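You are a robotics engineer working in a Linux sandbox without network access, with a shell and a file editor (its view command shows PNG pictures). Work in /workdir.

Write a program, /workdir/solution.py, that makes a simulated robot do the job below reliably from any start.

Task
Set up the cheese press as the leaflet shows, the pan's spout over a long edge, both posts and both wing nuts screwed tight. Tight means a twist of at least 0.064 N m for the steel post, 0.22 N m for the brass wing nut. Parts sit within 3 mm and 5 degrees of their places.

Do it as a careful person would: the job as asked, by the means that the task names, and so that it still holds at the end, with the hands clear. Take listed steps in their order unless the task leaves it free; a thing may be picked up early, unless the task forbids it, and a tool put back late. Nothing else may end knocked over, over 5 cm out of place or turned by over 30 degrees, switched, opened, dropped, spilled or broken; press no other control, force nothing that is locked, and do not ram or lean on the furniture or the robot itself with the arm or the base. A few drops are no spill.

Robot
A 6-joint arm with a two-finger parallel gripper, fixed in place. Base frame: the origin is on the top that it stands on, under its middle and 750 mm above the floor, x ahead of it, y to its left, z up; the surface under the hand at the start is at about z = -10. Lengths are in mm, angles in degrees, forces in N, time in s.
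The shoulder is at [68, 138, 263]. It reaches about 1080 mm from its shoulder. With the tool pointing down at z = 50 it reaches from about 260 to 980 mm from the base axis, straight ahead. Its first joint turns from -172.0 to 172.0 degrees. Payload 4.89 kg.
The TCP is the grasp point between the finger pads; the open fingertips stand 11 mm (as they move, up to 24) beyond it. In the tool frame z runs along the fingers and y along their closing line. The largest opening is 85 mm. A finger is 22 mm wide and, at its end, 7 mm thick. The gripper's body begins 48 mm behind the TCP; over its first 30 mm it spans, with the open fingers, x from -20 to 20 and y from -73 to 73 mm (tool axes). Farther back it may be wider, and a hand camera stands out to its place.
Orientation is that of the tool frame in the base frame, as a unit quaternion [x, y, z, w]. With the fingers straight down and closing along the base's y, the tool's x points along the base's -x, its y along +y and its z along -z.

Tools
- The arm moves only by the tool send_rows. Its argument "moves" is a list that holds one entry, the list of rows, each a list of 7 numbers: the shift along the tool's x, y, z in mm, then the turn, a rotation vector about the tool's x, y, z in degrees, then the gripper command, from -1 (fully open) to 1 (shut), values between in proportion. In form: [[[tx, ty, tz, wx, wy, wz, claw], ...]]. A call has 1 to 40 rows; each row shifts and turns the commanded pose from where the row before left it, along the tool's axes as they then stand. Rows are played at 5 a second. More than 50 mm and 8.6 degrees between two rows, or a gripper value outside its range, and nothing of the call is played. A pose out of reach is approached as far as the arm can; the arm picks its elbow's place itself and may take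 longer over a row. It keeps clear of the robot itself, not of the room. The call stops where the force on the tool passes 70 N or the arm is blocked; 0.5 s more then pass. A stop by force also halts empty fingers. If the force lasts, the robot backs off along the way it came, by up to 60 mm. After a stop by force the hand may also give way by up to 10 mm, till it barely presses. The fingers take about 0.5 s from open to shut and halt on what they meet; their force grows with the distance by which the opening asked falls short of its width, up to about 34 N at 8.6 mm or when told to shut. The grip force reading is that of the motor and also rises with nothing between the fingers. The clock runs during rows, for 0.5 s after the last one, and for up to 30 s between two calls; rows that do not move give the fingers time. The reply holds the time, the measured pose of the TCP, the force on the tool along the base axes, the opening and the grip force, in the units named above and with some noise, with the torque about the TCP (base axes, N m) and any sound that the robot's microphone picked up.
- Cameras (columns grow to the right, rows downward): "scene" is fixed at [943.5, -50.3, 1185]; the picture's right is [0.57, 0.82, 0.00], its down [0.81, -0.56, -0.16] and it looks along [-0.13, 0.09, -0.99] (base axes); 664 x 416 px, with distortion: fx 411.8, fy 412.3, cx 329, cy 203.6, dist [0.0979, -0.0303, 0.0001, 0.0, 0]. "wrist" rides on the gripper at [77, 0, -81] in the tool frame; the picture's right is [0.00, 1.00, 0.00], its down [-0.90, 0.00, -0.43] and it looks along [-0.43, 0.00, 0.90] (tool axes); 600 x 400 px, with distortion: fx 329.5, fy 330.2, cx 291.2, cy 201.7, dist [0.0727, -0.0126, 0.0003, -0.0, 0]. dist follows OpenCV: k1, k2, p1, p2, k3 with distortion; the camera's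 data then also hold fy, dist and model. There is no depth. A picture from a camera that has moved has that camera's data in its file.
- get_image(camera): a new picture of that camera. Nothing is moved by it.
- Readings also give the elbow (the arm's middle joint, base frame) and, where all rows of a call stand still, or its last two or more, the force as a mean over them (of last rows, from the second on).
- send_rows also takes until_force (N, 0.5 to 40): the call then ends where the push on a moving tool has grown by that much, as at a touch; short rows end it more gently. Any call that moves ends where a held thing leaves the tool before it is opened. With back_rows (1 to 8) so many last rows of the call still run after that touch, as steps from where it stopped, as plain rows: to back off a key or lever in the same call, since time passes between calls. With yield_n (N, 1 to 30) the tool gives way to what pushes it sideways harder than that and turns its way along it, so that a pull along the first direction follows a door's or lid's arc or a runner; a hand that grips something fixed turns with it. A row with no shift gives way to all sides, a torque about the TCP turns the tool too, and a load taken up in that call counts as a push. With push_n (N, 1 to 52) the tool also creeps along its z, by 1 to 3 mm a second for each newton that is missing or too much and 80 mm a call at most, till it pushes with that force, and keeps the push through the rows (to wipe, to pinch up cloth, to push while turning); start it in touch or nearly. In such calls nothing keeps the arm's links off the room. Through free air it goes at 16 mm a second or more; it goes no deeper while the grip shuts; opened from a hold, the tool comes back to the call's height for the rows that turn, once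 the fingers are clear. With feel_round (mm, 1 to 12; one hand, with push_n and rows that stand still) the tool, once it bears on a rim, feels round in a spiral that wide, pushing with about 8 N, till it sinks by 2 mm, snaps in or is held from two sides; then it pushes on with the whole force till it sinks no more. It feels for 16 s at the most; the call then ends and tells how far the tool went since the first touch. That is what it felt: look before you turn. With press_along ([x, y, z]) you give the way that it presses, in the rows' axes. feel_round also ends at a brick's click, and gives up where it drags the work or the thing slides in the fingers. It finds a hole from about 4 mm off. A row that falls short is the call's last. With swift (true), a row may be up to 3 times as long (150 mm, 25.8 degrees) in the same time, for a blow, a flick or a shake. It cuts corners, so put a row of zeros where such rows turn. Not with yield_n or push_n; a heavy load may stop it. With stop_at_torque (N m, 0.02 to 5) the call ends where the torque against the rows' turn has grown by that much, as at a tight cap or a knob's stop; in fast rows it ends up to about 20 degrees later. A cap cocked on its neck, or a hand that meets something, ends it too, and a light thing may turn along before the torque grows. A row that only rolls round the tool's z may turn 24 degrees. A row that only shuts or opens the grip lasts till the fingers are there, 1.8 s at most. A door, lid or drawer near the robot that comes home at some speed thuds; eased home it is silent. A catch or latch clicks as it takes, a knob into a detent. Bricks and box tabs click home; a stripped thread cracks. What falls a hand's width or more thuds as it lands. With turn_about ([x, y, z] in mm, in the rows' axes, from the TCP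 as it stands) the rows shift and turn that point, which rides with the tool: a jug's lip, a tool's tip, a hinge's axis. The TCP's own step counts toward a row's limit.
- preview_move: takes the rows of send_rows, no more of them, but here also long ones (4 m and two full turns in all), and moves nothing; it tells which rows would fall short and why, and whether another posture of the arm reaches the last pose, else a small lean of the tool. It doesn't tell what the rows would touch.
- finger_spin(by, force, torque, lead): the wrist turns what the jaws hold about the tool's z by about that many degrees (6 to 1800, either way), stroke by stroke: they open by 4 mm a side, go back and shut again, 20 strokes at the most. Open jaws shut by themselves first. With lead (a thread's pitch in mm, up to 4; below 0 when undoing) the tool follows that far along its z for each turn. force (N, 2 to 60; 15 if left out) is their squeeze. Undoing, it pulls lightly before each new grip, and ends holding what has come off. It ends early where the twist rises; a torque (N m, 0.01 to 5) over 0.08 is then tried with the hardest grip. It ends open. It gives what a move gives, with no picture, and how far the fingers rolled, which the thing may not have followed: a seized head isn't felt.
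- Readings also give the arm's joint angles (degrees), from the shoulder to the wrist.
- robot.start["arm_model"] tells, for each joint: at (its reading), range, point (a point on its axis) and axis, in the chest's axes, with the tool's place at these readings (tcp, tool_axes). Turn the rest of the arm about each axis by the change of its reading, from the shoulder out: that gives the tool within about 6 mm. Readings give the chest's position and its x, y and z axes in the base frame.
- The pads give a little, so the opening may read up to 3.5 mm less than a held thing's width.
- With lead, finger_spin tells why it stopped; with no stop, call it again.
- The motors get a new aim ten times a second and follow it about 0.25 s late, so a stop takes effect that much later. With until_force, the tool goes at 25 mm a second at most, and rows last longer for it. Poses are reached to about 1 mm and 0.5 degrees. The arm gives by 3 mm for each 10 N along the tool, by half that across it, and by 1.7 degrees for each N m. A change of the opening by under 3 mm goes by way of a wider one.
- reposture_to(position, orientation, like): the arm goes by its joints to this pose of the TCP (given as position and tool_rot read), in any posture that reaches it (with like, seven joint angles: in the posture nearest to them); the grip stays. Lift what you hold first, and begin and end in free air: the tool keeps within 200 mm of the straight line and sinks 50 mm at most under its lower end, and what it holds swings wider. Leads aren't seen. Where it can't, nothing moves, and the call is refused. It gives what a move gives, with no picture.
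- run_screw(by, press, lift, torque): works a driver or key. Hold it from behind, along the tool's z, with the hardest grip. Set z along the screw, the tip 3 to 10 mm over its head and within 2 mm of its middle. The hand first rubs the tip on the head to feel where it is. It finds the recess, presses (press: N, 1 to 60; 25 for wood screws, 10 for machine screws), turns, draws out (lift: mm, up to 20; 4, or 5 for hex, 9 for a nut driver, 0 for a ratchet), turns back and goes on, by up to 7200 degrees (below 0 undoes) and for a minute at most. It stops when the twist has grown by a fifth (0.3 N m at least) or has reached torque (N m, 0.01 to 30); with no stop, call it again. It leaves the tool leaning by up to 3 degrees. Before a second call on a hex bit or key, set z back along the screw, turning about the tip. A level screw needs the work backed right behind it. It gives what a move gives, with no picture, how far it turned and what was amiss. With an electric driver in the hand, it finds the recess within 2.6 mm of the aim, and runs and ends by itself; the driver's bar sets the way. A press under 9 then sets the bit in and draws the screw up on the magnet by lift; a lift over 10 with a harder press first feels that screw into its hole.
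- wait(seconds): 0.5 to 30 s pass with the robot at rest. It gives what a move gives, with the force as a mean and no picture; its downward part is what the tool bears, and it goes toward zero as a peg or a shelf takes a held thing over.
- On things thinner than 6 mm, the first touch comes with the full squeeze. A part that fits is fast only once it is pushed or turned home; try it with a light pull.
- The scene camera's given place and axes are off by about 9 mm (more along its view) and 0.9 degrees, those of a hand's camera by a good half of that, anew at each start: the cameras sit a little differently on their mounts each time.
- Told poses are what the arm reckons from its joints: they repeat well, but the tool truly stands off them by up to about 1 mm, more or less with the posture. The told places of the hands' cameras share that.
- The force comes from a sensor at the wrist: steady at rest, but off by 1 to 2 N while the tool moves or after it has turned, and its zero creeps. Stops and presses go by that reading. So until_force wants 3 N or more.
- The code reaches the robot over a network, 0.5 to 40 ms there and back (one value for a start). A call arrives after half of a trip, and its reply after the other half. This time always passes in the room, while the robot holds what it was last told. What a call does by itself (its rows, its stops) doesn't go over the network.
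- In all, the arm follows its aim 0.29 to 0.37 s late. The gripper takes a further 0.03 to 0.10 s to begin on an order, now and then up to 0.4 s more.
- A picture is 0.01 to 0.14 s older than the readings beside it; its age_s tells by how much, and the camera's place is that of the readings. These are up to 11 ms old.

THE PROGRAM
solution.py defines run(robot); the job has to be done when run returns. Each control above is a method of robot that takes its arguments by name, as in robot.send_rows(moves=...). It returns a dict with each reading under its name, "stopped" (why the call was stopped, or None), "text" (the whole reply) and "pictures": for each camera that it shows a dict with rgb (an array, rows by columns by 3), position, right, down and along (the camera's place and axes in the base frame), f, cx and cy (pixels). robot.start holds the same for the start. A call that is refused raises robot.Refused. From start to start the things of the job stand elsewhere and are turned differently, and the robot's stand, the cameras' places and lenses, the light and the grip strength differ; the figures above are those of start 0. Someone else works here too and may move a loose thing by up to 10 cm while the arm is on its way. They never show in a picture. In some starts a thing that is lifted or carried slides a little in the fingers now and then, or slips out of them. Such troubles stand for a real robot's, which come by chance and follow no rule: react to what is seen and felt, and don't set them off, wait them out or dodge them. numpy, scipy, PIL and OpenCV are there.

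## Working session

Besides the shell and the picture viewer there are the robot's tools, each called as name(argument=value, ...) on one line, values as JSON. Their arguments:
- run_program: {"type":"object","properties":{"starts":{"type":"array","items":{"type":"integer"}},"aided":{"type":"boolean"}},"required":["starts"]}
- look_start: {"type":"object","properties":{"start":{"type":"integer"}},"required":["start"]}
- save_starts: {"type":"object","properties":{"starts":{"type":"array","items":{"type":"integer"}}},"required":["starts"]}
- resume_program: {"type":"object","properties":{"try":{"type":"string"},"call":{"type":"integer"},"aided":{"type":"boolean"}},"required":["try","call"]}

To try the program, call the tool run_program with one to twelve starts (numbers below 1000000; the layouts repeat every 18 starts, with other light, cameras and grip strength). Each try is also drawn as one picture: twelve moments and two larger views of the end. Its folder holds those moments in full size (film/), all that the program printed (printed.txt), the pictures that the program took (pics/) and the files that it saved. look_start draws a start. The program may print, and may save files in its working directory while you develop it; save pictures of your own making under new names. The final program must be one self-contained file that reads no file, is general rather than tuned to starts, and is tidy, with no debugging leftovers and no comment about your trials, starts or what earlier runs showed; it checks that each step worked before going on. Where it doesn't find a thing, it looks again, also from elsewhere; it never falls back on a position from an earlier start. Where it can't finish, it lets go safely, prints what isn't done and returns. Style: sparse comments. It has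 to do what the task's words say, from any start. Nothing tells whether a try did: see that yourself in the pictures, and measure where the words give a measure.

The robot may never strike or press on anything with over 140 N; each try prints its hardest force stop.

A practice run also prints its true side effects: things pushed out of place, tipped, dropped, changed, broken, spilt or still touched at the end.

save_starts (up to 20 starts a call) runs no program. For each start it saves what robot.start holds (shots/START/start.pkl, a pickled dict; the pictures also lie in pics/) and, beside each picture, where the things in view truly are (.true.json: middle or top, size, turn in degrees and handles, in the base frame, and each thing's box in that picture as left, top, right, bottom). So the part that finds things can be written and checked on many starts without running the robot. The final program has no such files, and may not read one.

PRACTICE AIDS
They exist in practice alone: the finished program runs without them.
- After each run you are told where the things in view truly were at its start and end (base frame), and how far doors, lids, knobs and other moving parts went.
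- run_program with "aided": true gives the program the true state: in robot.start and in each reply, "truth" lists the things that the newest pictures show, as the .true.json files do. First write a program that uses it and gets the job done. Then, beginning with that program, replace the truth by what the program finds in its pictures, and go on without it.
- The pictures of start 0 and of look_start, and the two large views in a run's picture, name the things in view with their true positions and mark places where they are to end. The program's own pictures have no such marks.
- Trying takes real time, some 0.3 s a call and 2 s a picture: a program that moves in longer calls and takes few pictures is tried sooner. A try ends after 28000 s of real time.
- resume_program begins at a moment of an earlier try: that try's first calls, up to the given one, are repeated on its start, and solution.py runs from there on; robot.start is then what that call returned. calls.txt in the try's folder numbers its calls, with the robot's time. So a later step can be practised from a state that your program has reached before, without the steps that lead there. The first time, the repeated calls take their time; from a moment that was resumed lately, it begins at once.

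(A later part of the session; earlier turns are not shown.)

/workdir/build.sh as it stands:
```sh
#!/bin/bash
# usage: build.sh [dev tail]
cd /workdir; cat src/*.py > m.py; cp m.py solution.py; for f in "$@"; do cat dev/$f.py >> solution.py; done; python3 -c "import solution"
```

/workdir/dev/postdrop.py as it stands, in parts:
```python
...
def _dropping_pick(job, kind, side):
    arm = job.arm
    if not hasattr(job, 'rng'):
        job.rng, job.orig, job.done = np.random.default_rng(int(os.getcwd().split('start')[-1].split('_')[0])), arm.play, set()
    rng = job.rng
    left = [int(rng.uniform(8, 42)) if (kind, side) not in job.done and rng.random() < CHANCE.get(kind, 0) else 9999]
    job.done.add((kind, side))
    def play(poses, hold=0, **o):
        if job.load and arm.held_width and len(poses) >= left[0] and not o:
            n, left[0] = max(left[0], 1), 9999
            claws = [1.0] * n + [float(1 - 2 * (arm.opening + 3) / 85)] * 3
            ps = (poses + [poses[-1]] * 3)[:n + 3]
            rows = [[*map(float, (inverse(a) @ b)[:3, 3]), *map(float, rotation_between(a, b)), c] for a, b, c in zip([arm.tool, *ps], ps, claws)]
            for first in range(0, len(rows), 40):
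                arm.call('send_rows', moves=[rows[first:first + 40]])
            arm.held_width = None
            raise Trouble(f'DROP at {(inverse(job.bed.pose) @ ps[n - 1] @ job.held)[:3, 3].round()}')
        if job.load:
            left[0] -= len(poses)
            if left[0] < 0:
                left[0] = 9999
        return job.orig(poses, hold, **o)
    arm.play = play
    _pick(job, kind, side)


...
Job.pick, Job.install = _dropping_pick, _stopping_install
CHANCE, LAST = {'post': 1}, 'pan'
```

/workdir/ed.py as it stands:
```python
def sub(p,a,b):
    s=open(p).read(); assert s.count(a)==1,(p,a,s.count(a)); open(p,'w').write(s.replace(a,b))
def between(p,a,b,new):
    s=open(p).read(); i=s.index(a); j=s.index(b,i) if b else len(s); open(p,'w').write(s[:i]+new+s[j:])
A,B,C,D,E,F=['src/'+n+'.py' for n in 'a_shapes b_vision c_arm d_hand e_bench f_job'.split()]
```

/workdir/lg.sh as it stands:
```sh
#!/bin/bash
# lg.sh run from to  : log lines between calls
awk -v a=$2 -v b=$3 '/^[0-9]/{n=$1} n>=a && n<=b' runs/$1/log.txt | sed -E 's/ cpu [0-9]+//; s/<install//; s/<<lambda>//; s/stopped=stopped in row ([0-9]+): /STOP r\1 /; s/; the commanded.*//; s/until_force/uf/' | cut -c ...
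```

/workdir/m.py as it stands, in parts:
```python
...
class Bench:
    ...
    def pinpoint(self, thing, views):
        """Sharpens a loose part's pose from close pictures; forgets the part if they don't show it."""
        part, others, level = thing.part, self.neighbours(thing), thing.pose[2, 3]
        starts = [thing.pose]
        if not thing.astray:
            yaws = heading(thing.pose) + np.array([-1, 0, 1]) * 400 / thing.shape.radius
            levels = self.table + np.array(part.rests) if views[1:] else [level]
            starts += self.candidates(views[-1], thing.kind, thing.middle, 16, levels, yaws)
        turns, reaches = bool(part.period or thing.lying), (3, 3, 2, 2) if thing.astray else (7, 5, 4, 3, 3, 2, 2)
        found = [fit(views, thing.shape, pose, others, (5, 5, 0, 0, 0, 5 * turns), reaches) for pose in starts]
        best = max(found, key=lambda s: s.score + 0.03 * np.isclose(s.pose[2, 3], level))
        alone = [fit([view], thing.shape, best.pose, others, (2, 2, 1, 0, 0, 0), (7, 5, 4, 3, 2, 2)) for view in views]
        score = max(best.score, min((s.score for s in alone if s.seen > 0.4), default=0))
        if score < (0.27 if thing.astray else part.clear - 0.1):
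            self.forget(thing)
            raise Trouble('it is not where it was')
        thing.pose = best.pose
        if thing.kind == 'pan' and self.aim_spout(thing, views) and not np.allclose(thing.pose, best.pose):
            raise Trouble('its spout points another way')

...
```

run_program(starts=[54,55,56,57,58,61,62,63,64,66], aided=true)

```text
start 54: the program ran to its end; ended at 551 s after 242 calls; force stops 0; side effects: none; picture: runs/023_start54/film.png
truly, at the start (base frame, mm): marble press bed middle [710.0, -43.0, 9.0], turned 95.0 degrees; drip pan middle [821.0, -488.0, 8.0], turned 95.0 degrees; cheese mold middle [813.0, -257.0, 33.0], turned 95.0 degrees; follower disc middle [716.0, -349.0, 15.0], turned 95.0 degrees; pusher block middle [848.0, -363.0, 21.0], turned 95.0 degrees; maple press bar middle [868.0, 230.0, 14.0], turned 90.0 degrees; coil spring middle [745.0, 130.0, 14.0], turned 90.0 degrees; coil spring middle [745.0, 185.0, 14.0], turned 90.0 degrees; walnut yoke middle [804.0, 230.0, 12.0], turned 90.0 degrees; brass washer middle [866.0, 393.0, 8.0], turned 90.0 degrees; brass washer middle [806.0, 393.0, 8.0], turned 90.0 degrees; steel post middle [678.0, 310.0, 91.0], turned 90.0 degrees; brass wing nut middle [745.0, 255.0, 9.0], turned 90.0 degrees; steel post middle [678.0, 390.0, 91.0], turned 90.0 degrees; brass wing nut middle [745.0, 340.0, 9.0], turned 90.0 degrees; gingham napkin middle [291.0, 347.0, 10.0], its own corners [[385.0, 295.0, -9.0], [348.0, 394.0, -9.0], [285.0, 472.0, -9.0], [173.0, 292.0, -8.0]], 23% lying open
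truly, at the end (base frame, mm): marble press bed middle [710.0, -44.0, 9.0], turned 95.0 degrees; drip pan middle [821.0, -488.0, 8.0], turned 95.0 degrees; cheese mold middle [813.0, -257.0, 33.0], turned 95.0 degrees; follower disc middle [716.0, -349.0, 15.0], turned 95.0 degrees; pusher block middle [848.0, -363.0, 21.0], turned 95.0 degrees; maple press bar middle [868.0, 230.0, 14.0], turned 90.0 degrees; coil spring middle [745.0, 130.0, 14.0], turned 90.0 degrees; coil spring middle [745.0, 185.0, 14.0], turned 90.0 degrees; walnut yoke middle [804.0, 230.0, 12.0], turned 90.0 degrees; brass washer middle [866.0, 393.0, 8.0], turned 90.0 degrees; brass washer middle [806.0, 393.0, 8.0], turned 90.0 degrees; steel post middle [718.0, -138.0, 108.0], turned 70.0 degrees; brass wing nut middle [745.0, 255.0, 9.0], turned 90.0 degrees; steel post middle [702.0, 51.0, 108.0], turned 69.0 degrees; brass wing nut middle [745.0, 340.0, 9.0], turned 90.0 degrees; press parts board middle [773.0, 265.0, 0.0], turned 90.0 degrees
[38] fitting the post: DROP at [ 28. 135.  55.]
[145] fitting the post: DROP at [ 95. 135.  55.]
[242] Stopped: enough
[242] Not done: pan, mold, follower, pusher, bar, spring, spring, yoke, washer, washer, nut, nut, tightening the nuts cpu 175

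start 55: the program ran to its end; ended at 1010 s after 481 calls; force stops 0; side effects: none; picture: runs/023_start55/film.png
truly, at the start (base frame, mm): marble press bed middle [622.0, 95.0, 19.0], turned 42.0 degrees; drip pan middle [348.0, -269.0, 18.0], turned 45.0 degrees; cheese mold middle [522.0, -117.0, 43.0], turned 45.0 degrees; follower disc middle [389.0, -100.0, 25.0], turned 45.0 degrees; pusher block middle [462.0, -211.0, 31.0], turned 45.0 degrees; maple press bar middle [918.0, 185.0, 24.0], turned 45.0 degrees; coil spring middle [760.0, 202.0, 24.0], turned 45.0 degrees; coil spring middle [799.0, 240.0, 24.0], turned 45.0 degrees; walnut yoke middle [873.0, 231.0, 22.0], turned 45.0 degrees; brass washer middle [1032.0, 302.0, 18.0], turned 45.0 degrees; brass washer middle [989.0, 344.0, 18.0], turned 45.0 degrees; steel post middle [840.0, 376.0, 101.0], turned 45.0 degrees; brass wing nut middle [849.0, 290.0, 19.0], turned 45.0 degrees; steel post middle [897.0, 433.0, 101.0], turned 45.0 degrees; brass wing nut middle [909.0, 350.0, 19.0], turned 45.0 degrees; cheese press leaflet middle [329.0, 294.0, 133.0], turned 59.0 degrees
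truly, at the end (base frame, mm): marble press bed middle [622.0, 94.0, 19.0], turned 42.0 degrees; drip pan middle [348.0, -269.0, 18.0], turned 45.0 degrees; cheese mold middle [522.0, -117.0, 43.0], turned 45.0 degrees; follower disc middle [389.0, -100.0, 25.0], turned 45.0 degrees; pusher block middle [462.0, -211.0, 31.0], turned 45.0 degrees; maple press bar middle [918.0, 185.0, 24.0], turned 45.0 degrees; coil spring middle [760.0, 202.0, 24.0], turned 45.0 degrees; coil spring middle [799.0, 240.0, 24.0], turned 45.0 degrees; walnut yoke middle [873.0, 231.0, 22.0], turned 45.0 degrees; brass washer middle [1032.0, 302.0, 18.0], turned 45.0 degrees; brass washer middle [989.0, 344.0, 18.0], turned 45.0 degrees; steel post middle [551.0, 31.0, 118.0], turned -50.0 degrees; brass wing nut middle [849.0, 290.0, 19.0], turned 45.0 degrees; steel post middle [692.0, 158.0, 118.0], turned 9.0 degrees; brass wing nut middle [909.0, 350.0, 19.0], turned 45.0 degrees; press parts board middle [875.0, 277.0, 10.0], turned 45.0 degrees
[80] fitting the post: DROP at [-95.  90.  78.]
[189] fitting the post: DROP at [301. 111.  55.]
[214] fitting the post: it is not where it was
[239] fitting the post: it is not where it was
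[481] Stopped: enough
[481] Not done: pan, mold, follower, pusher, bar, spring, spring, yoke, washer, washer, nut, nut, tightening the nuts cpu 335

start 56: the program ran to its end; ended at 561 s after 224 calls; force stops 0; side effects: none; picture: runs/023_start56/film.png
truly, at the start (base frame, mm): marble press bed middle [735.0, -50.0, 9.0], turned 90.0 degrees; drip pan middle [802.0, -496.0, 8.0], turned 93.0 degrees; cheese mold middle [803.0, -266.0, 33.0], turned 93.0 degrees; follower disc middle [702.0, -354.0, 15.0], turned 93.0 degrees; pusher block middle [834.0, -372.0, 21.0], turned 93.0 degrees; maple press bar middle [868.0, 230.0, 14.0], turned 90.0 degrees; coil spring middle [745.0, 130.0, 14.0], turned 90.0 degrees; coil spring middle [745.0, 185.0, 14.0], turned 90.0 degrees; walnut yoke middle [804.0, 230.0, 12.0], turned 90.0 degrees; brass washer middle [866.0, 393.0, 8.0], turned 90.0 degrees; brass washer middle [806.0, 393.0, 8.0], turned 90.0 degrees; steel post middle [678.0, 310.0, 91.0], turned 90.0 degrees; brass wing nut middle [745.0, 255.0, 9.0], turned 90.0 degrees; steel post middle [678.0, 390.0, 91.0], turned 90.0 degrees; brass wing nut middle [745.0, 340.0, 9.0], turned 90.0 degrees; cheese press leaflet middle [373.0, -7.0, 123.0], turned 109.0 degrees
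truly, at the end (base frame, mm): marble press bed middle [735.0, -50.0, 9.0], turned 90.0 degrees; drip pan middle [802.0, -496.0, 8.0], turned 93.0 degrees; cheese mold middle [803.0, -266.0, 33.0], turned 93.0 degrees; follower disc middle [702.0, -354.0, 15.0], turned 93.0 degrees; pusher block middle [834.0, -372.0, 21.0], turned 93.0 degrees; maple press bar middle [868.0, 230.0, 14.0], turned 90.0 degrees; coil spring middle [745.0, 130.0, 14.0], turned 90.0 degrees; coil spring middle [745.0, 185.0, 14.0], turned 90.0 degrees; walnut yoke middle [804.0, 230.0, 12.0], turned 90.0 degrees; brass washer middle [866.0, 393.0, 8.0], turned 90.0 degrees; brass washer middle [806.0, 393.0, 8.0], turned 90.0 degrees; steel post middle [735.0, 45.0, 108.0], turned -52.0 degrees; brass wing nut middle [745.0, 255.0, 9.0], turned 90.0 degrees; steel post middle [735.0, -145.0, 108.0], turned 60.0 degrees; brass wing nut middle [745.0, 340.0, 9.0], turned 90.0 degrees; cheese press leaflet middle [373.0, -7.0, 123.0], turned 109.0 degrees
[38] fitting the post: DROP at [353.  59.  55.]
[134] fitting the post: the fingers met something
[224] Stopped: enough
[224] Not done: pan, mold, follower, pusher, bar, spring, spring, yoke, washer, washer, nut, nut, tightening the nuts cpu 201

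start 57: the program ran to its end; ended at 520 s after 225 calls; force stops 0; side effects: none; picture: runs/023_start57/film.png
truly, at the start (base frame, mm): marble press bed middle [733.0, -39.0, 9.0], turned 88.0 degrees; drip pan middle [815.0, -486.0, 8.0], turned 99.0 degrees; cheese mold middle [792.0, -257.0, 33.0], turned 99.0 degrees; follower disc middle [702.0, -354.0, 15.0], turned 99.0 degrees; pusher block middle [834.0, -359.0, 21.0], turned 99.0 degrees; maple press bar middle [868.0, 230.0, 14.0], turned 90.0 degrees; coil spring middle [745.0, 130.0, 14.0], turned 90.0 degrees; coil spring middle [745.0, 185.0, 14.0], turned 90.0 degrees; walnut yoke middle [804.0, 230.0, 12.0], turned 90.0 degrees; brass washer middle [866.0, 393.0, 8.0], turned 90.0 degrees; brass washer middle [806.0, 393.0, 8.0], turned 90.0 degrees; steel post middle [678.0, 310.0, 91.0], turned 90.0 degrees; brass wing nut middle [745.0, 255.0, 9.0], turned 90.0 degrees; steel post middle [678.0, 390.0, 91.0], turned 90.0 degrees; brass wing nut middle [745.0, 340.0, 9.0], turned 90.0 degrees; gingham napkin middle [291.0, 347.0, 10.0], its own corners [[385.0, 295.0, -9.0], [348.0, 393.0, -9.0], [285.0, 472.0, -9.0], [173.0, 292.0, -8.0]], 23% lying open
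truly, at the end (base frame, mm): marble press bed middle [733.0, -39.0, 9.0], turned 87.0 degrees; drip pan middle [815.0, -486.0, 8.0], turned 99.0 degrees; cheese mold middle [792.0, -257.0, 33.0], turned 99.0 degrees; follower disc middle [702.0, -354.0, 15.0], turned 99.0 degrees; pusher block middle [834.0, -359.0, 21.0], turned 99.0 degrees; maple press bar middle [868.0, 230.0, 14.0], turned 90.0 degrees; coil spring middle [745.0, 130.0, 14.0], turned 90.0 degrees; coil spring middle [745.0, 185.0, 14.0], turned 90.0 degrees; walnut yoke middle [804.0, 230.0, 12.0], turned 90.0 degrees; brass washer middle [866.0, 393.0, 8.0], turned 90.0 degrees; brass washer middle [806.0, 393.0, 8.0], turned 90.0 degrees; steel post middle [728.0, -134.0, 108.0], turned 55.0 degrees; brass wing nut middle [745.0, 255.0, 9.0], turned 90.0 degrees; steel post middle [737.0, 56.0, 108.0], turned 55.0 degrees; brass wing nut middle [745.0, 340.0, 9.0], turned 90.0 degrees; press parts board middle [773.0, 265.0, 0.0], turned 90.0 degrees
[38] fitting the post: DROP at [ 53. 135.  55.]
[139] fitting the post: DROP at [194. 135.  55.]
[225] Stopped: enough
[225] Not done: pan, mold, follower, pusher, bar, spring, spring, yoke, washer, washer, nut, nut, tightening the nuts cpu 174

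start 58: the program ran to its end; ended at 664 s after 288 calls; force stops 0; side effects: none; picture: runs/023_start58/film.png
truly, at the start (base frame, mm): marble press bed middle [746.0, -48.0, 9.0], turned 91.0 degrees; drip pan middle [796.0, -501.0, 8.0], turned 83.0 degrees; cheese mold middle [839.0, -275.0, 33.0], turned 83.0 degrees; follower disc middle [724.0, -342.0, 15.0], turned 83.0 degrees; pusher block middle [850.0, -385.0, 21.0], turned 83.0 degrees; maple press bar middle [868.0, 230.0, 14.0], turned 90.0 degrees; coil spring middle [745.0, 130.0, 14.0], turned 90.0 degrees; coil spring middle [745.0, 185.0, 14.0], turned 90.0 degrees; walnut yoke middle [804.0, 230.0, 12.0], turned 90.0 degrees; brass washer middle [866.0, 393.0, 8.0], turned 90.0 degrees; brass washer middle [806.0, 393.0, 8.0], turned 90.0 degrees; steel post middle [678.0, 310.0, 91.0], turned 90.0 degrees; brass wing nut middle [745.0, 255.0, 9.0], turned 90.0 degrees; steel post middle [678.0, 390.0, 91.0], turned 90.0 degrees; brass wing nut middle [745.0, 340.0, 9.0], turned 90.0 degrees; cheese press leaflet middle [358.0, 0.0, 123.0], turned 79.0 degrees
truly, at the end (base frame, mm): marble press bed middle [746.0, -49.0, 9.0], turned 91.0 degrees; drip pan middle [796.0, -501.0, 8.0], turned 83.0 degrees; cheese mold middle [839.0, -275.0, 33.0], turned 83.0 degrees; follower disc middle [724.0, -342.0, 15.0], turned 83.0 degrees; pusher block middle [850.0, -385.0, 21.0], turned 83.0 degrees; maple press bar middle [868.0, 230.0, 14.0], turned 90.0 degrees; coil spring middle [745.0, 130.0, 14.0], turned 90.0 degrees; coil spring middle [745.0, 185.0, 14.0], turned 90.0 degrees; walnut yoke middle [804.0, 230.0, 12.0], turned 90.0 degrees; brass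 washer middle [866.0, 393.0, 8.0], turned 90.0 degrees; brass washer middle [806.0, 393.0, 8.0], turned 90.0 degrees; steel post middle [748.0, -144.0, 108.0], turned 57.0 degrees; brass wing nut middle [745.0, 255.0, 9.0], turned 90.0 degrees; steel post middle [744.0, 46.0, 108.0], turned 47.0 degrees; brass wing nut middle [745.0, 340.0, 9.0], turned 90.0 degrees; press parts board middle [773.0, 265.0, 0.0], turned 90.0 degrees
[38] fitting the post: DROP at [-95.  90.  78.]
[174] fitting the post: DROP at [272. 112.  55.]
[200] fitting the post: it is not where it was
[288] Stopped: enough
[288] Not done: pan, mold, follower, pusher, bar, spring, spring, yoke, washer, washer, nut, nut, tightening the nuts cpu 241

start 61: the program ran to its end; ended at 529 s after 235 calls; force stops 0; side effects: none; picture: runs/023_start61/film.png
truly, at the start (base frame, mm): marble press bed middle [631.0, 83.0, 19.0], turned 46.0 degrees; drip pan middle [337.0, -269.0, 18.0], turned 39.0 degrees; cheese mold middle [523.0, -133.0, 43.0], turned 39.0 degrees; follower disc middle [393.0, -104.0, 25.0], turned 39.0 degrees; pusher block middle [455.0, -221.0, 31.0], turned 39.0 degrees; maple press bar middle [918.0, 185.0, 24.0], turned 45.0 degrees; coil spring middle [760.0, 201.0, 24.0], turned 45.0 degrees; coil spring middle [799.0, 240.0, 24.0], turned 45.0 degrees; walnut yoke middle [873.0, 230.0, 22.0], turned 45.0 degrees; brass washer middle [1032.0, 302.0, 18.0], turned 45.0 degrees; brass washer middle [989.0, 344.0, 18.0], turned 45.0 degrees; steel post middle [840.0, 376.0, 101.0], turned 45.0 degrees; brass wing nut middle [849.0, 290.0, 19.0], turned 45.0 degrees; steel post middle [897.0, 433.0, 101.0], turned 45.0 degrees; brass wing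 nut middle [909.0, 350.0, 19.0], turned 45.0 degrees; cheese press leaflet middle [408.0, 377.0, 133.0], turned 33.0 degrees
truly, at the end (base frame, mm): marble press bed middle [631.0, 84.0, 19.0], turned 46.0 degrees; drip pan middle [337.0, -269.0, 18.0], turned 39.0 degrees; cheese mold middle [523.0, -133.0, 43.0], turned 39.0 degrees; follower disc middle [393.0, -104.0, 25.0], turned 39.0 degrees; pusher block middle [455.0, -221.0, 31.0], turned 39.0 degrees; maple press bar middle [918.0, 185.0, 24.0], turned 45.0 degrees; coil spring middle [760.0, 201.0, 24.0], turned 45.0 degrees; coil spring middle [799.0, 240.0, 24.0], turned 45.0 degrees; walnut yoke middle [873.0, 230.0, 22.0], turned 45.0 degrees; brass washer middle [1032.0, 302.0, 18.0], turned 45.0 degrees; brass washer middle [989.0, 344.0, 18.0], turned 45.0 degrees; steel post middle [565.0, 15.0, 118.0], turned -43.0 degrees; brass wing nut middle [849.0, 290.0, 19.0], turned 45.0 degrees; steel post middle [697.0, 152.0, 118.0], turned -73.0 degrees; brass wing nut middle [909.0, 350.0, 19.0], turned 45.0 degrees; cheese press leaflet middle [408.0, 377.0, 133.0], turned 33.0 degrees
[49] fitting the post: DROP at [-95. 135.  83.]
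[150] fitting the post: DROP at [ 95. 135.  83.]
[235] Stopped: enough
[235] Not done: pan, mold, follower, pusher, bar, spring, spring, yoke, washer, washer, nut, nut, tightening the nuts cpu 168

start 62: the program ran to its end; ended at 523 s after 229 calls; force stops 0; side effects: none; picture: runs/023_start62/film.png
truly, at the start (base frame, mm): marble press bed middle [649.0, 66.0, 19.0], turned 48.0 degrees; drip pan middle [370.0, -277.0, 18.0], turned 47.0 degrees; cheese mold middle [536.0, -118.0, 43.0], turned 47.0 degrees; follower disc middle [403.0, -107.0, 25.0], turned 47.0 degrees; pusher block middle [481.0, -214.0, 31.0], turned 47.0 degrees; maple press bar middle [918.0, 185.0, 24.0], turned 45.0 degrees; coil spring middle [760.0, 202.0, 24.0], turned 45.0 degrees; coil spring middle [799.0, 240.0, 24.0], turned 45.0 degrees; walnut yoke middle [873.0, 231.0, 22.0], turned 45.0 degrees; brass washer middle [1032.0, 302.0, 18.0], turned 45.0 degrees; brass washer middle [989.0, 344.0, 18.0], turned 45.0 degrees; steel post middle [840.0, 376.0, 101.0], turned 45.0 degrees; brass wing nut middle [849.0, 290.0, 19.0], turned 45.0 degrees; steel post middle [897.0, 433.0, 101.0], turned 45.0 degrees; brass wing nut middle [909.0, 350.0, 19.0], turned 45.0 degrees; curd board middle [416.0, -173.0, 4.0], turned 47.0 degrees
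truly, at the end (base frame, mm): marble press bed middle [649.0, 66.0, 19.0], turned 48.0 degrees; drip pan middle [370.0, -277.0, 18.0], turned 47.0 degrees; cheese mold middle [536.0, -118.0, 43.0], turned 47.0 degrees; follower disc middle [403.0, -107.0, 25.0], turned 47.0 degrees; pusher block middle [481.0, -214.0, 31.0], turned 47.0 degrees; maple press bar middle [918.0, 185.0, 24.0], turned 45.0 degrees; coil spring middle [760.0, 202.0, 24.0], turned 45.0 degrees; coil spring middle [799.0, 240.0, 24.0], turned 45.0 degrees; walnut yoke middle [873.0, 231.0, 22.0], turned 45.0 degrees; brass washer middle [1032.0, 302.0, 18.0], turned 45.0 degrees; brass washer middle [989.0, 344.0, 18.0], turned 45.0 degrees; steel post middle [586.0, -5.0, 118.0], turned -34.0 degrees; brass wing nut middle [849.0, 290.0, 19.0], turned 45.0 degrees; steel post middle [712.0, 137.0, 118.0], turned -45.0 degrees; brass wing nut middle [909.0, 350.0, 19.0], turned 45.0 degrees; press parts board middle [875.0, 277.0, 10.0], turned 45.0 degrees
[37] fitting the post: DROP at [-95. 135.  79.]
[142] fitting the post: DROP at [257. 121.  55.]
[229] Stopped: enough
[229] Not done: pan, mold, follower, pusher, bar, spring, spring, yoke, washer, washer, nut, nut, tightening the nuts cpu 173

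start 63: the program ran to its end; ended at 712 s after 297 calls; force stops 0; side effects: none; picture: runs/023_start63/film.png
truly, at the start (base frame, mm): marble press bed middle [632.0, 79.0, 19.0], turned 47.0 degrees; drip pan middle [368.0, -280.0, 18.0], turned 44.0 degrees; cheese mold middle [543.0, -129.0, 43.0], turned 44.0 degrees; follower disc middle [411.0, -111.0, 25.0], turned 44.0 degrees; pusher block middle [482.0, -223.0, 31.0], turned 44.0 degrees; maple press bar middle [918.0, 185.0, 24.0], turned 45.0 degrees; coil spring middle [760.0, 202.0, 24.0], turned 45.0 degrees; coil spring middle [799.0, 240.0, 24.0], turned 45.0 degrees; walnut yoke middle [873.0, 231.0, 22.0], turned 45.0 degrees; brass washer middle [1032.0, 302.0, 18.0], turned 45.0 degrees; brass washer middle [989.0, 344.0, 18.0], turned 45.0 degrees; steel post middle [840.0, 376.0, 101.0], turned 45.0 degrees; brass wing nut middle [849.0, 290.0, 19.0], turned 45.0 degrees; steel post middle [897.0, 433.0, 101.0], turned 45.0 degrees; brass wing nut middle [909.0, 350.0, 19.0], turned 45.0 degrees; cheese press leaflet middle [351.0, 306.0, 133.0], turned 55.0 degrees
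truly, at the end (base frame, mm): marble press bed middle [632.0, 79.0, 19.0], turned 47.0 degrees; drip pan middle [368.0, -280.0, 18.0], turned 44.0 degrees; cheese mold middle [543.0, -129.0, 43.0], turned 44.0 degrees; follower disc middle [411.0, -111.0, 25.0], turned 44.0 degrees; pusher block middle [482.0, -223.0, 31.0], turned 44.0 degrees; maple press bar middle [918.0, 185.0, 24.0], turned 45.0 degrees; coil spring middle [760.0, 202.0, 24.0], turned 45.0 degrees; coil spring middle [799.0, 240.0, 24.0], turned 45.0 degrees; walnut yoke middle [873.0, 231.0, 22.0], turned 45.0 degrees; brass washer middle [1032.0, 302.0, 18.0], turned 45.0 degrees; brass washer middle [989.0, 344.0, 18.0], turned 45.0 degrees; steel post middle [697.0, 148.0, 118.0], turned -16.0 degrees; brass wing nut middle [848.0, 290.0, 19.0], turned 45.0 degrees; steel post middle [567.0, 9.0, 118.0], turned -28.0 degrees; brass wing nut middle [909.0, 350.0, 19.0], turned 45.0 degrees; press parts board middle [875.0, 277.0, 10.0], turned 45.0 degrees
[80] fitting the post: DROP at [-95.   7.  69.]
[206] fitting the post: DROP at [-93.  22. 244.]
[297] Stopped: enough
[297] Not done: pan, mold, follower, pusher, bar, spring, spring, yoke, washer, washer, nut, nut, tightening the nuts cpu 243

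start 64: the program ran to its end; ended at 724 s after 296 calls; force stops 0; side effects: none; picture: runs/023_start64/film.png
truly, at the start (base frame, mm): marble press bed middle [783.0, -39.0, 9.0], turned 91.0 degrees; drip pan middle [805.0, -482.0, 8.0], turned 92.0 degrees; cheese mold middle [811.0, -252.0, 33.0], turned 92.0 degrees; follower disc middle [709.0, -337.0, 15.0], turned 92.0 degrees; pusher block middle [839.0, -359.0, 21.0], turned 92.0 degrees; maple press bar middle [868.0, 230.0, 14.0], turned 90.0 degrees; coil spring middle [745.0, 130.0, 14.0], turned 90.0 degrees; coil spring middle [745.0, 185.0, 14.0], turned 90.0 degrees; walnut yoke middle [804.0, 230.0, 12.0], turned 90.0 degrees; brass washer middle [866.0, 393.0, 8.0], turned 90.0 degrees; brass washer middle [806.0, 393.0, 8.0], turned 90.0 degrees; steel post middle [678.0, 310.0, 91.0], turned 90.0 degrees; brass wing nut middle [745.0, 255.0, 9.0], turned 90.0 degrees; steel post middle [678.0, 390.0, 91.0], turned 90.0 degrees; brass wing nut middle [745.0, 340.0, 9.0], turned 90.0 degrees; cheese press leaflet middle [385.0, -141.0, 123.0], turned 104.0 degrees
truly, at the end (base frame, mm): marble press bed middle [783.0, -39.0, 9.0], turned 91.0 degrees; drip pan middle [805.0, -482.0, 8.0], turned 92.0 degrees; cheese mold middle [811.0, -252.0, 33.0], turned 92.0 degrees; follower disc middle [709.0, -337.0, 15.0], turned 92.0 degrees; pusher block middle [839.0, -359.0, 21.0], turned 92.0 degrees; maple press bar middle [868.0, 230.0, 14.0], turned 90.0 degrees; coil spring middle [745.0, 130.0, 14.0], turned 90.0 degrees; coil spring middle [745.0, 185.0, 14.0], turned 90.0 degrees; walnut yoke middle [804.0, 230.0, 12.0], turned 90.0 degrees; brass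 washer middle [866.0, 393.0, 8.0], turned 90.0 degrees; brass washer middle [806.0, 393.0, 8.0], turned 90.0 degrees; steel post middle [785.0, -134.0, 108.0], turned 63.0 degrees; brass wing nut middle [745.0, 255.0, 9.0], turned 90.0 degrees; steel post middle [781.0, 56.0, 108.0], turned -141.0 degrees; brass wing nut middle [745.0, 340.0, 9.0], turned 90.0 degrees; press parts board middle [773.0, 265.0, 0.0], turned 90.0 degrees
[38] fitting the post: DROP at [-21. 135.  55.]
[137] fitting the post: DROP at [200. 135.  55.]
[170] fitting the post: it is not held as expected
[206] fitting the post: it left the fingers
[296] Stopped: enough
[296] Not done: pan, mold, follower, pusher, bar, spring, spring, yoke, washer, washer, nut, nut, tightening the nuts cpu 267

start 66: the program ran to its end; ended at 631 s after 292 calls; force stops 0; side effects: none; picture: runs/023_start66/film.png
truly, at the start (base frame, mm): marble press bed middle [611.0, 106.0, 19.0], turned 48.0 degrees; drip pan middle [366.0, -287.0, 18.0], turned 49.0 degrees; cheese mold middle [529.0, -123.0, 43.0], turned 49.0 degrees; follower disc middle [396.0, -115.0, 25.0], turned 49.0 degrees; pusher block middle [476.0, -221.0, 31.0], turned 49.0 degrees; maple press bar middle [918.0, 185.0, 24.0], turned 45.0 degrees; coil spring middle [760.0, 202.0, 24.0], turned 45.0 degrees; coil spring middle [799.0, 240.0, 24.0], turned 45.0 degrees; walnut yoke middle [873.0, 231.0, 22.0], turned 45.0 degrees; brass washer middle [1032.0, 302.0, 18.0], turned 45.0 degrees; brass washer middle [989.0, 344.0, 18.0], turned 45.0 degrees; steel post middle [840.0, 376.0, 101.0], turned 45.0 degrees; brass wing nut middle [849.0, 290.0, 19.0], turned 45.0 degrees; steel post middle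 [897.0, 433.0, 101.0], turned 45.0 degrees; brass wing nut middle [909.0, 350.0, 19.0], turned 45.0 degrees; curd board middle [410.0, -182.0, 4.0], turned 49.0 degrees
truly, at the end (base frame, mm): marble press bed middle [610.0, 106.0, 19.0], turned 49.0 degrees; drip pan middle [366.0, -287.0, 18.0], turned 49.0 degrees; cheese mold middle [529.0, -123.0, 43.0], turned 49.0 degrees; follower disc middle [396.0, -115.0, 25.0], turned 49.0 degrees; pusher block middle [476.0, -221.0, 31.0], turned 49.0 degrees; maple press bar middle [918.0, 185.0, 24.0], turned 45.0 degrees; coil spring middle [760.0, 202.0, 24.0], turned 45.0 degrees; coil spring middle [799.0, 240.0, 24.0], turned 45.0 degrees; walnut yoke middle [873.0, 231.0, 22.0], turned 45.0 degrees; brass washer middle [1032.0, 302.0, 18.0], turned 45.0 degrees; brass washer middle [989.0, 344.0, 18.0], turned 45.0 degrees; steel post middle [673.0, 177.0, 118.0], turned -83.0 degrees; brass wing nut middle [848.0, 290.0, 19.0], turned 45.0 degrees; steel post middle [548.0, 35.0, 118.0], turned -26.0 degrees; brass wing nut middle [909.0, 350.0, 19.0], turned 45.0 degrees; cheese press leaflet middle [364.0, 325.0, 133.0], turned 39.0 degrees
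[53] fitting the post: DROP at [-95. 135.  55.]
[162] fitting the post: it is not where it was
[292] Stopped: enough
[292] Not done: pan, mold, follower, pusher, bar, spring, spring, yoke, washer, washer, nut, nut, tightening the nuts cpu 177
```

```bash
cd /workdir; grep -h "## preview" runs/023*/log.txt | cut -c1-200 | sort | uniq -c | head; grep -v "^[0-9]" runs/023_start55/log.txt | grep -v "## lower\|## locate\|track_bed" | sed -n '/DROP at \[301/,$p' | awk '/## enter/{n++; if(n%8!=1) next} {print}' | cut -c1-170; echo; ./lg.sh 023_start66 152 185 170 | grep -v "^[0-9]"
```

```text
  !! fitting the post: DROP at [301. 111.  55.]
  ## polish post 0.60/1.00 t91 e6 T92 cpu 227
  ## polish post 0.58/1.00 t88 e4 T92 cpu 232
  ## polish post 0.45/1.00 t96 e47 T92 cpu 236
  ## choose post 1 at [556.8 339.5  11.6] lean 28 [17.6 71.4 11.1] in 63 w 9.5 c 40 cpu 238
  ## pinpoint post 0.27/0.80 [556.8 339.5  11.6] ERR [-87.2  -6.5  20.6] yaw -1.0 tilt 92 cpu 238
  !! fitting the post: it is not where it was
  ## polish post 0.45/1.00 t93 e3 T92 cpu 275
  ## polish post 0.49/1.00 t96 e4 T92 cpu 278
  ## polish post 0.63/1.00 t94 e4 T92 cpu 282
  ## choose post 1 at [736.1 357.2  17.9] lean 14 [20.2 97.1 14.5] in 80 w 9.5 c 40 cpu 285
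  ## pinpoint post 0.26/0.75 [736.1 357.2  17.9] ERR [92.1 11.2 26.9] yaw -0.7 tilt 92 cpu 285
  !! fitting the post: it is not where it was
  ## polish post 0.61/1.00 t93 e4 T92 cpu 317
  ## polish post 0.47/1.00 t94 e47 T92 cpu 319
  ## polish post 0.45/1.00 t97 e6 T92 cpu 322
  ## choose post 1 at [736.2 357.9  15.4] lean 35 [  22.3  106.6 -166.1] in 58 w 9.5 c 42 cpu 325
  ## pinpoint post 0.29/0.80 [736.7 358.1  15.4] ERR [92.7 12.1 24.4] yaw -0.4 tilt 92 cpu 325
  ## track_load post 0.14/0.49 slid 0.47/0.48 d [-0.7  0.1 -1. ] [-0.  0.  0.] ERR [-1.1  2.   0.1] yaw 32.1 tilt 1 cpu 327
  ## track_load post 0.46/0.48 slid 0.54/0.37 d [-1.5  0.5 -3.2] [-0.2  1.9  0.2] ERR [-2.1  3.8  2.6] yaw 32.7 tilt 2 cpu 329
  ## enter False [ 0.5  0.2 10.8] cpu 329
  ## track_load post 0.42/0.42 slid 0.58/0.39 d [-1.6  0.1 -3.3] [-0.1  2.   0.1] ERR [-1.4  3.2  3.4] yaw 32.7 tilt 3 cpu 330
  ## track_load post 0.36/0.43 slid 0.58/0.37 d [-2.6 -0.4 -1.4] [ 0.1  0.  -0.1] ERR [-0.  -0.1  3.3] yaw 32.7 tilt 5 cpu 332
  ## enter False [-0.1 -0.3 11. ] cpu 332
  ## enter False [ 0.7  0.3 10.7] cpu 332
  ## enter False [-0.5 -0.1 10.7] cpu 332
  ## track_load post 0.30/0.42 slid 0.57/0.42 d [-1.8 -0.4  3.6] [ 0.1 -2.5 -0.1] ERR [ 1.3 -1.6  0.9] yaw 32.6 tilt 3 cpu 333
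  ## enter False [ 0.3 -0.4  8.1] cpu 333
  ## wrench_foot True cpu 334
  ## inspect post 0.55/1.00 off [ 0.3  0.3 -4.2] ERR [-0.2  0.3  0.1] yaw 32.8 tilt 0 True  cpu 335
  !! Stopped: enough
  !! Not done: pan, mold, follower, pusher, bar, spring, spring, yoke, washer, washer, nut, nut, tightening the nuts cpu 335

  ## track_bed False 0.64/0.87 d [-0.1  0.1] 0.09 ERR [-0.4  0.3 -0.5] yaw 0.5 tilt 0
  ## inspect post 0.58/1.00 off [-0.2 -0.2 -4. ] ERR [-0.5  0.9 -0.5] yaw 74.5 tilt 0 True 
  ## choose post 1 at [253.1  69.7  27.9] lean 49 [  0.8 125.9 -10.1] in 45 w 9.5 c 31
  ## pinpoint post 0.25/0.77 [253.1  69.7  27.9] ERR [-87.9 -30.3  34.9] yaw 12.0 tilt 92
  !! fitting the post: it is not where it was
  ## track_bed False 0.69/0.86 d [-0.2 -0.5] 0.05 ERR [-0.4  0.3 -0.5] yaw 0.5 tilt 0
  ## locate post views 2 0.79/1.00 t92 e1 T92; 0.58/1.00 t95 e42 T92; 0.53/1.00 t93 e7 T92; 0.34/1.00 t95 e209 T92
  ## locate post views 3 0.56/1.00 t92 e6 T92; 0.38/1.00 t94 e13 T92; 0.35/1.00 t93 e46 T92; 0.30/1.00 t94 e26 T92
  ## polish post 0.56/1.00 t92 e6 T92
  ## polish post 0.67/1.00 t93 e1 T92
  ## polish post 0.43/1.00 t86 e45 T92
  ## choose post 1 at [429.2 124.2  11.8] lean 0 [ -4.6 151.4 -20.1] in 93 w 9.5 c 52
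```

```bash
cd /workdir; python3 - <<'E'
from ed import *
sub(E,"0.27 if thing.astray","0.22 if thing.astray")
s=open('dev/postdrop.py').read().replace("rng.uniform(8, 42)","rng.uniform(8, 52)").replace("CHANCE, LAST = {'post': 1}, 'pan'","CHANCE, LAST = dict(pan=.5, mold=.4, follower=.5, pusher=.5, bar=.6, spring=.5, yoke=.6, washer=.5, nut=.5), None\nJob.tighten_nuts = lambda job: None")
open('dev/alldrop.py','w').write(s)
E
./build.sh log full alldrop
```

```text
(no output)
```

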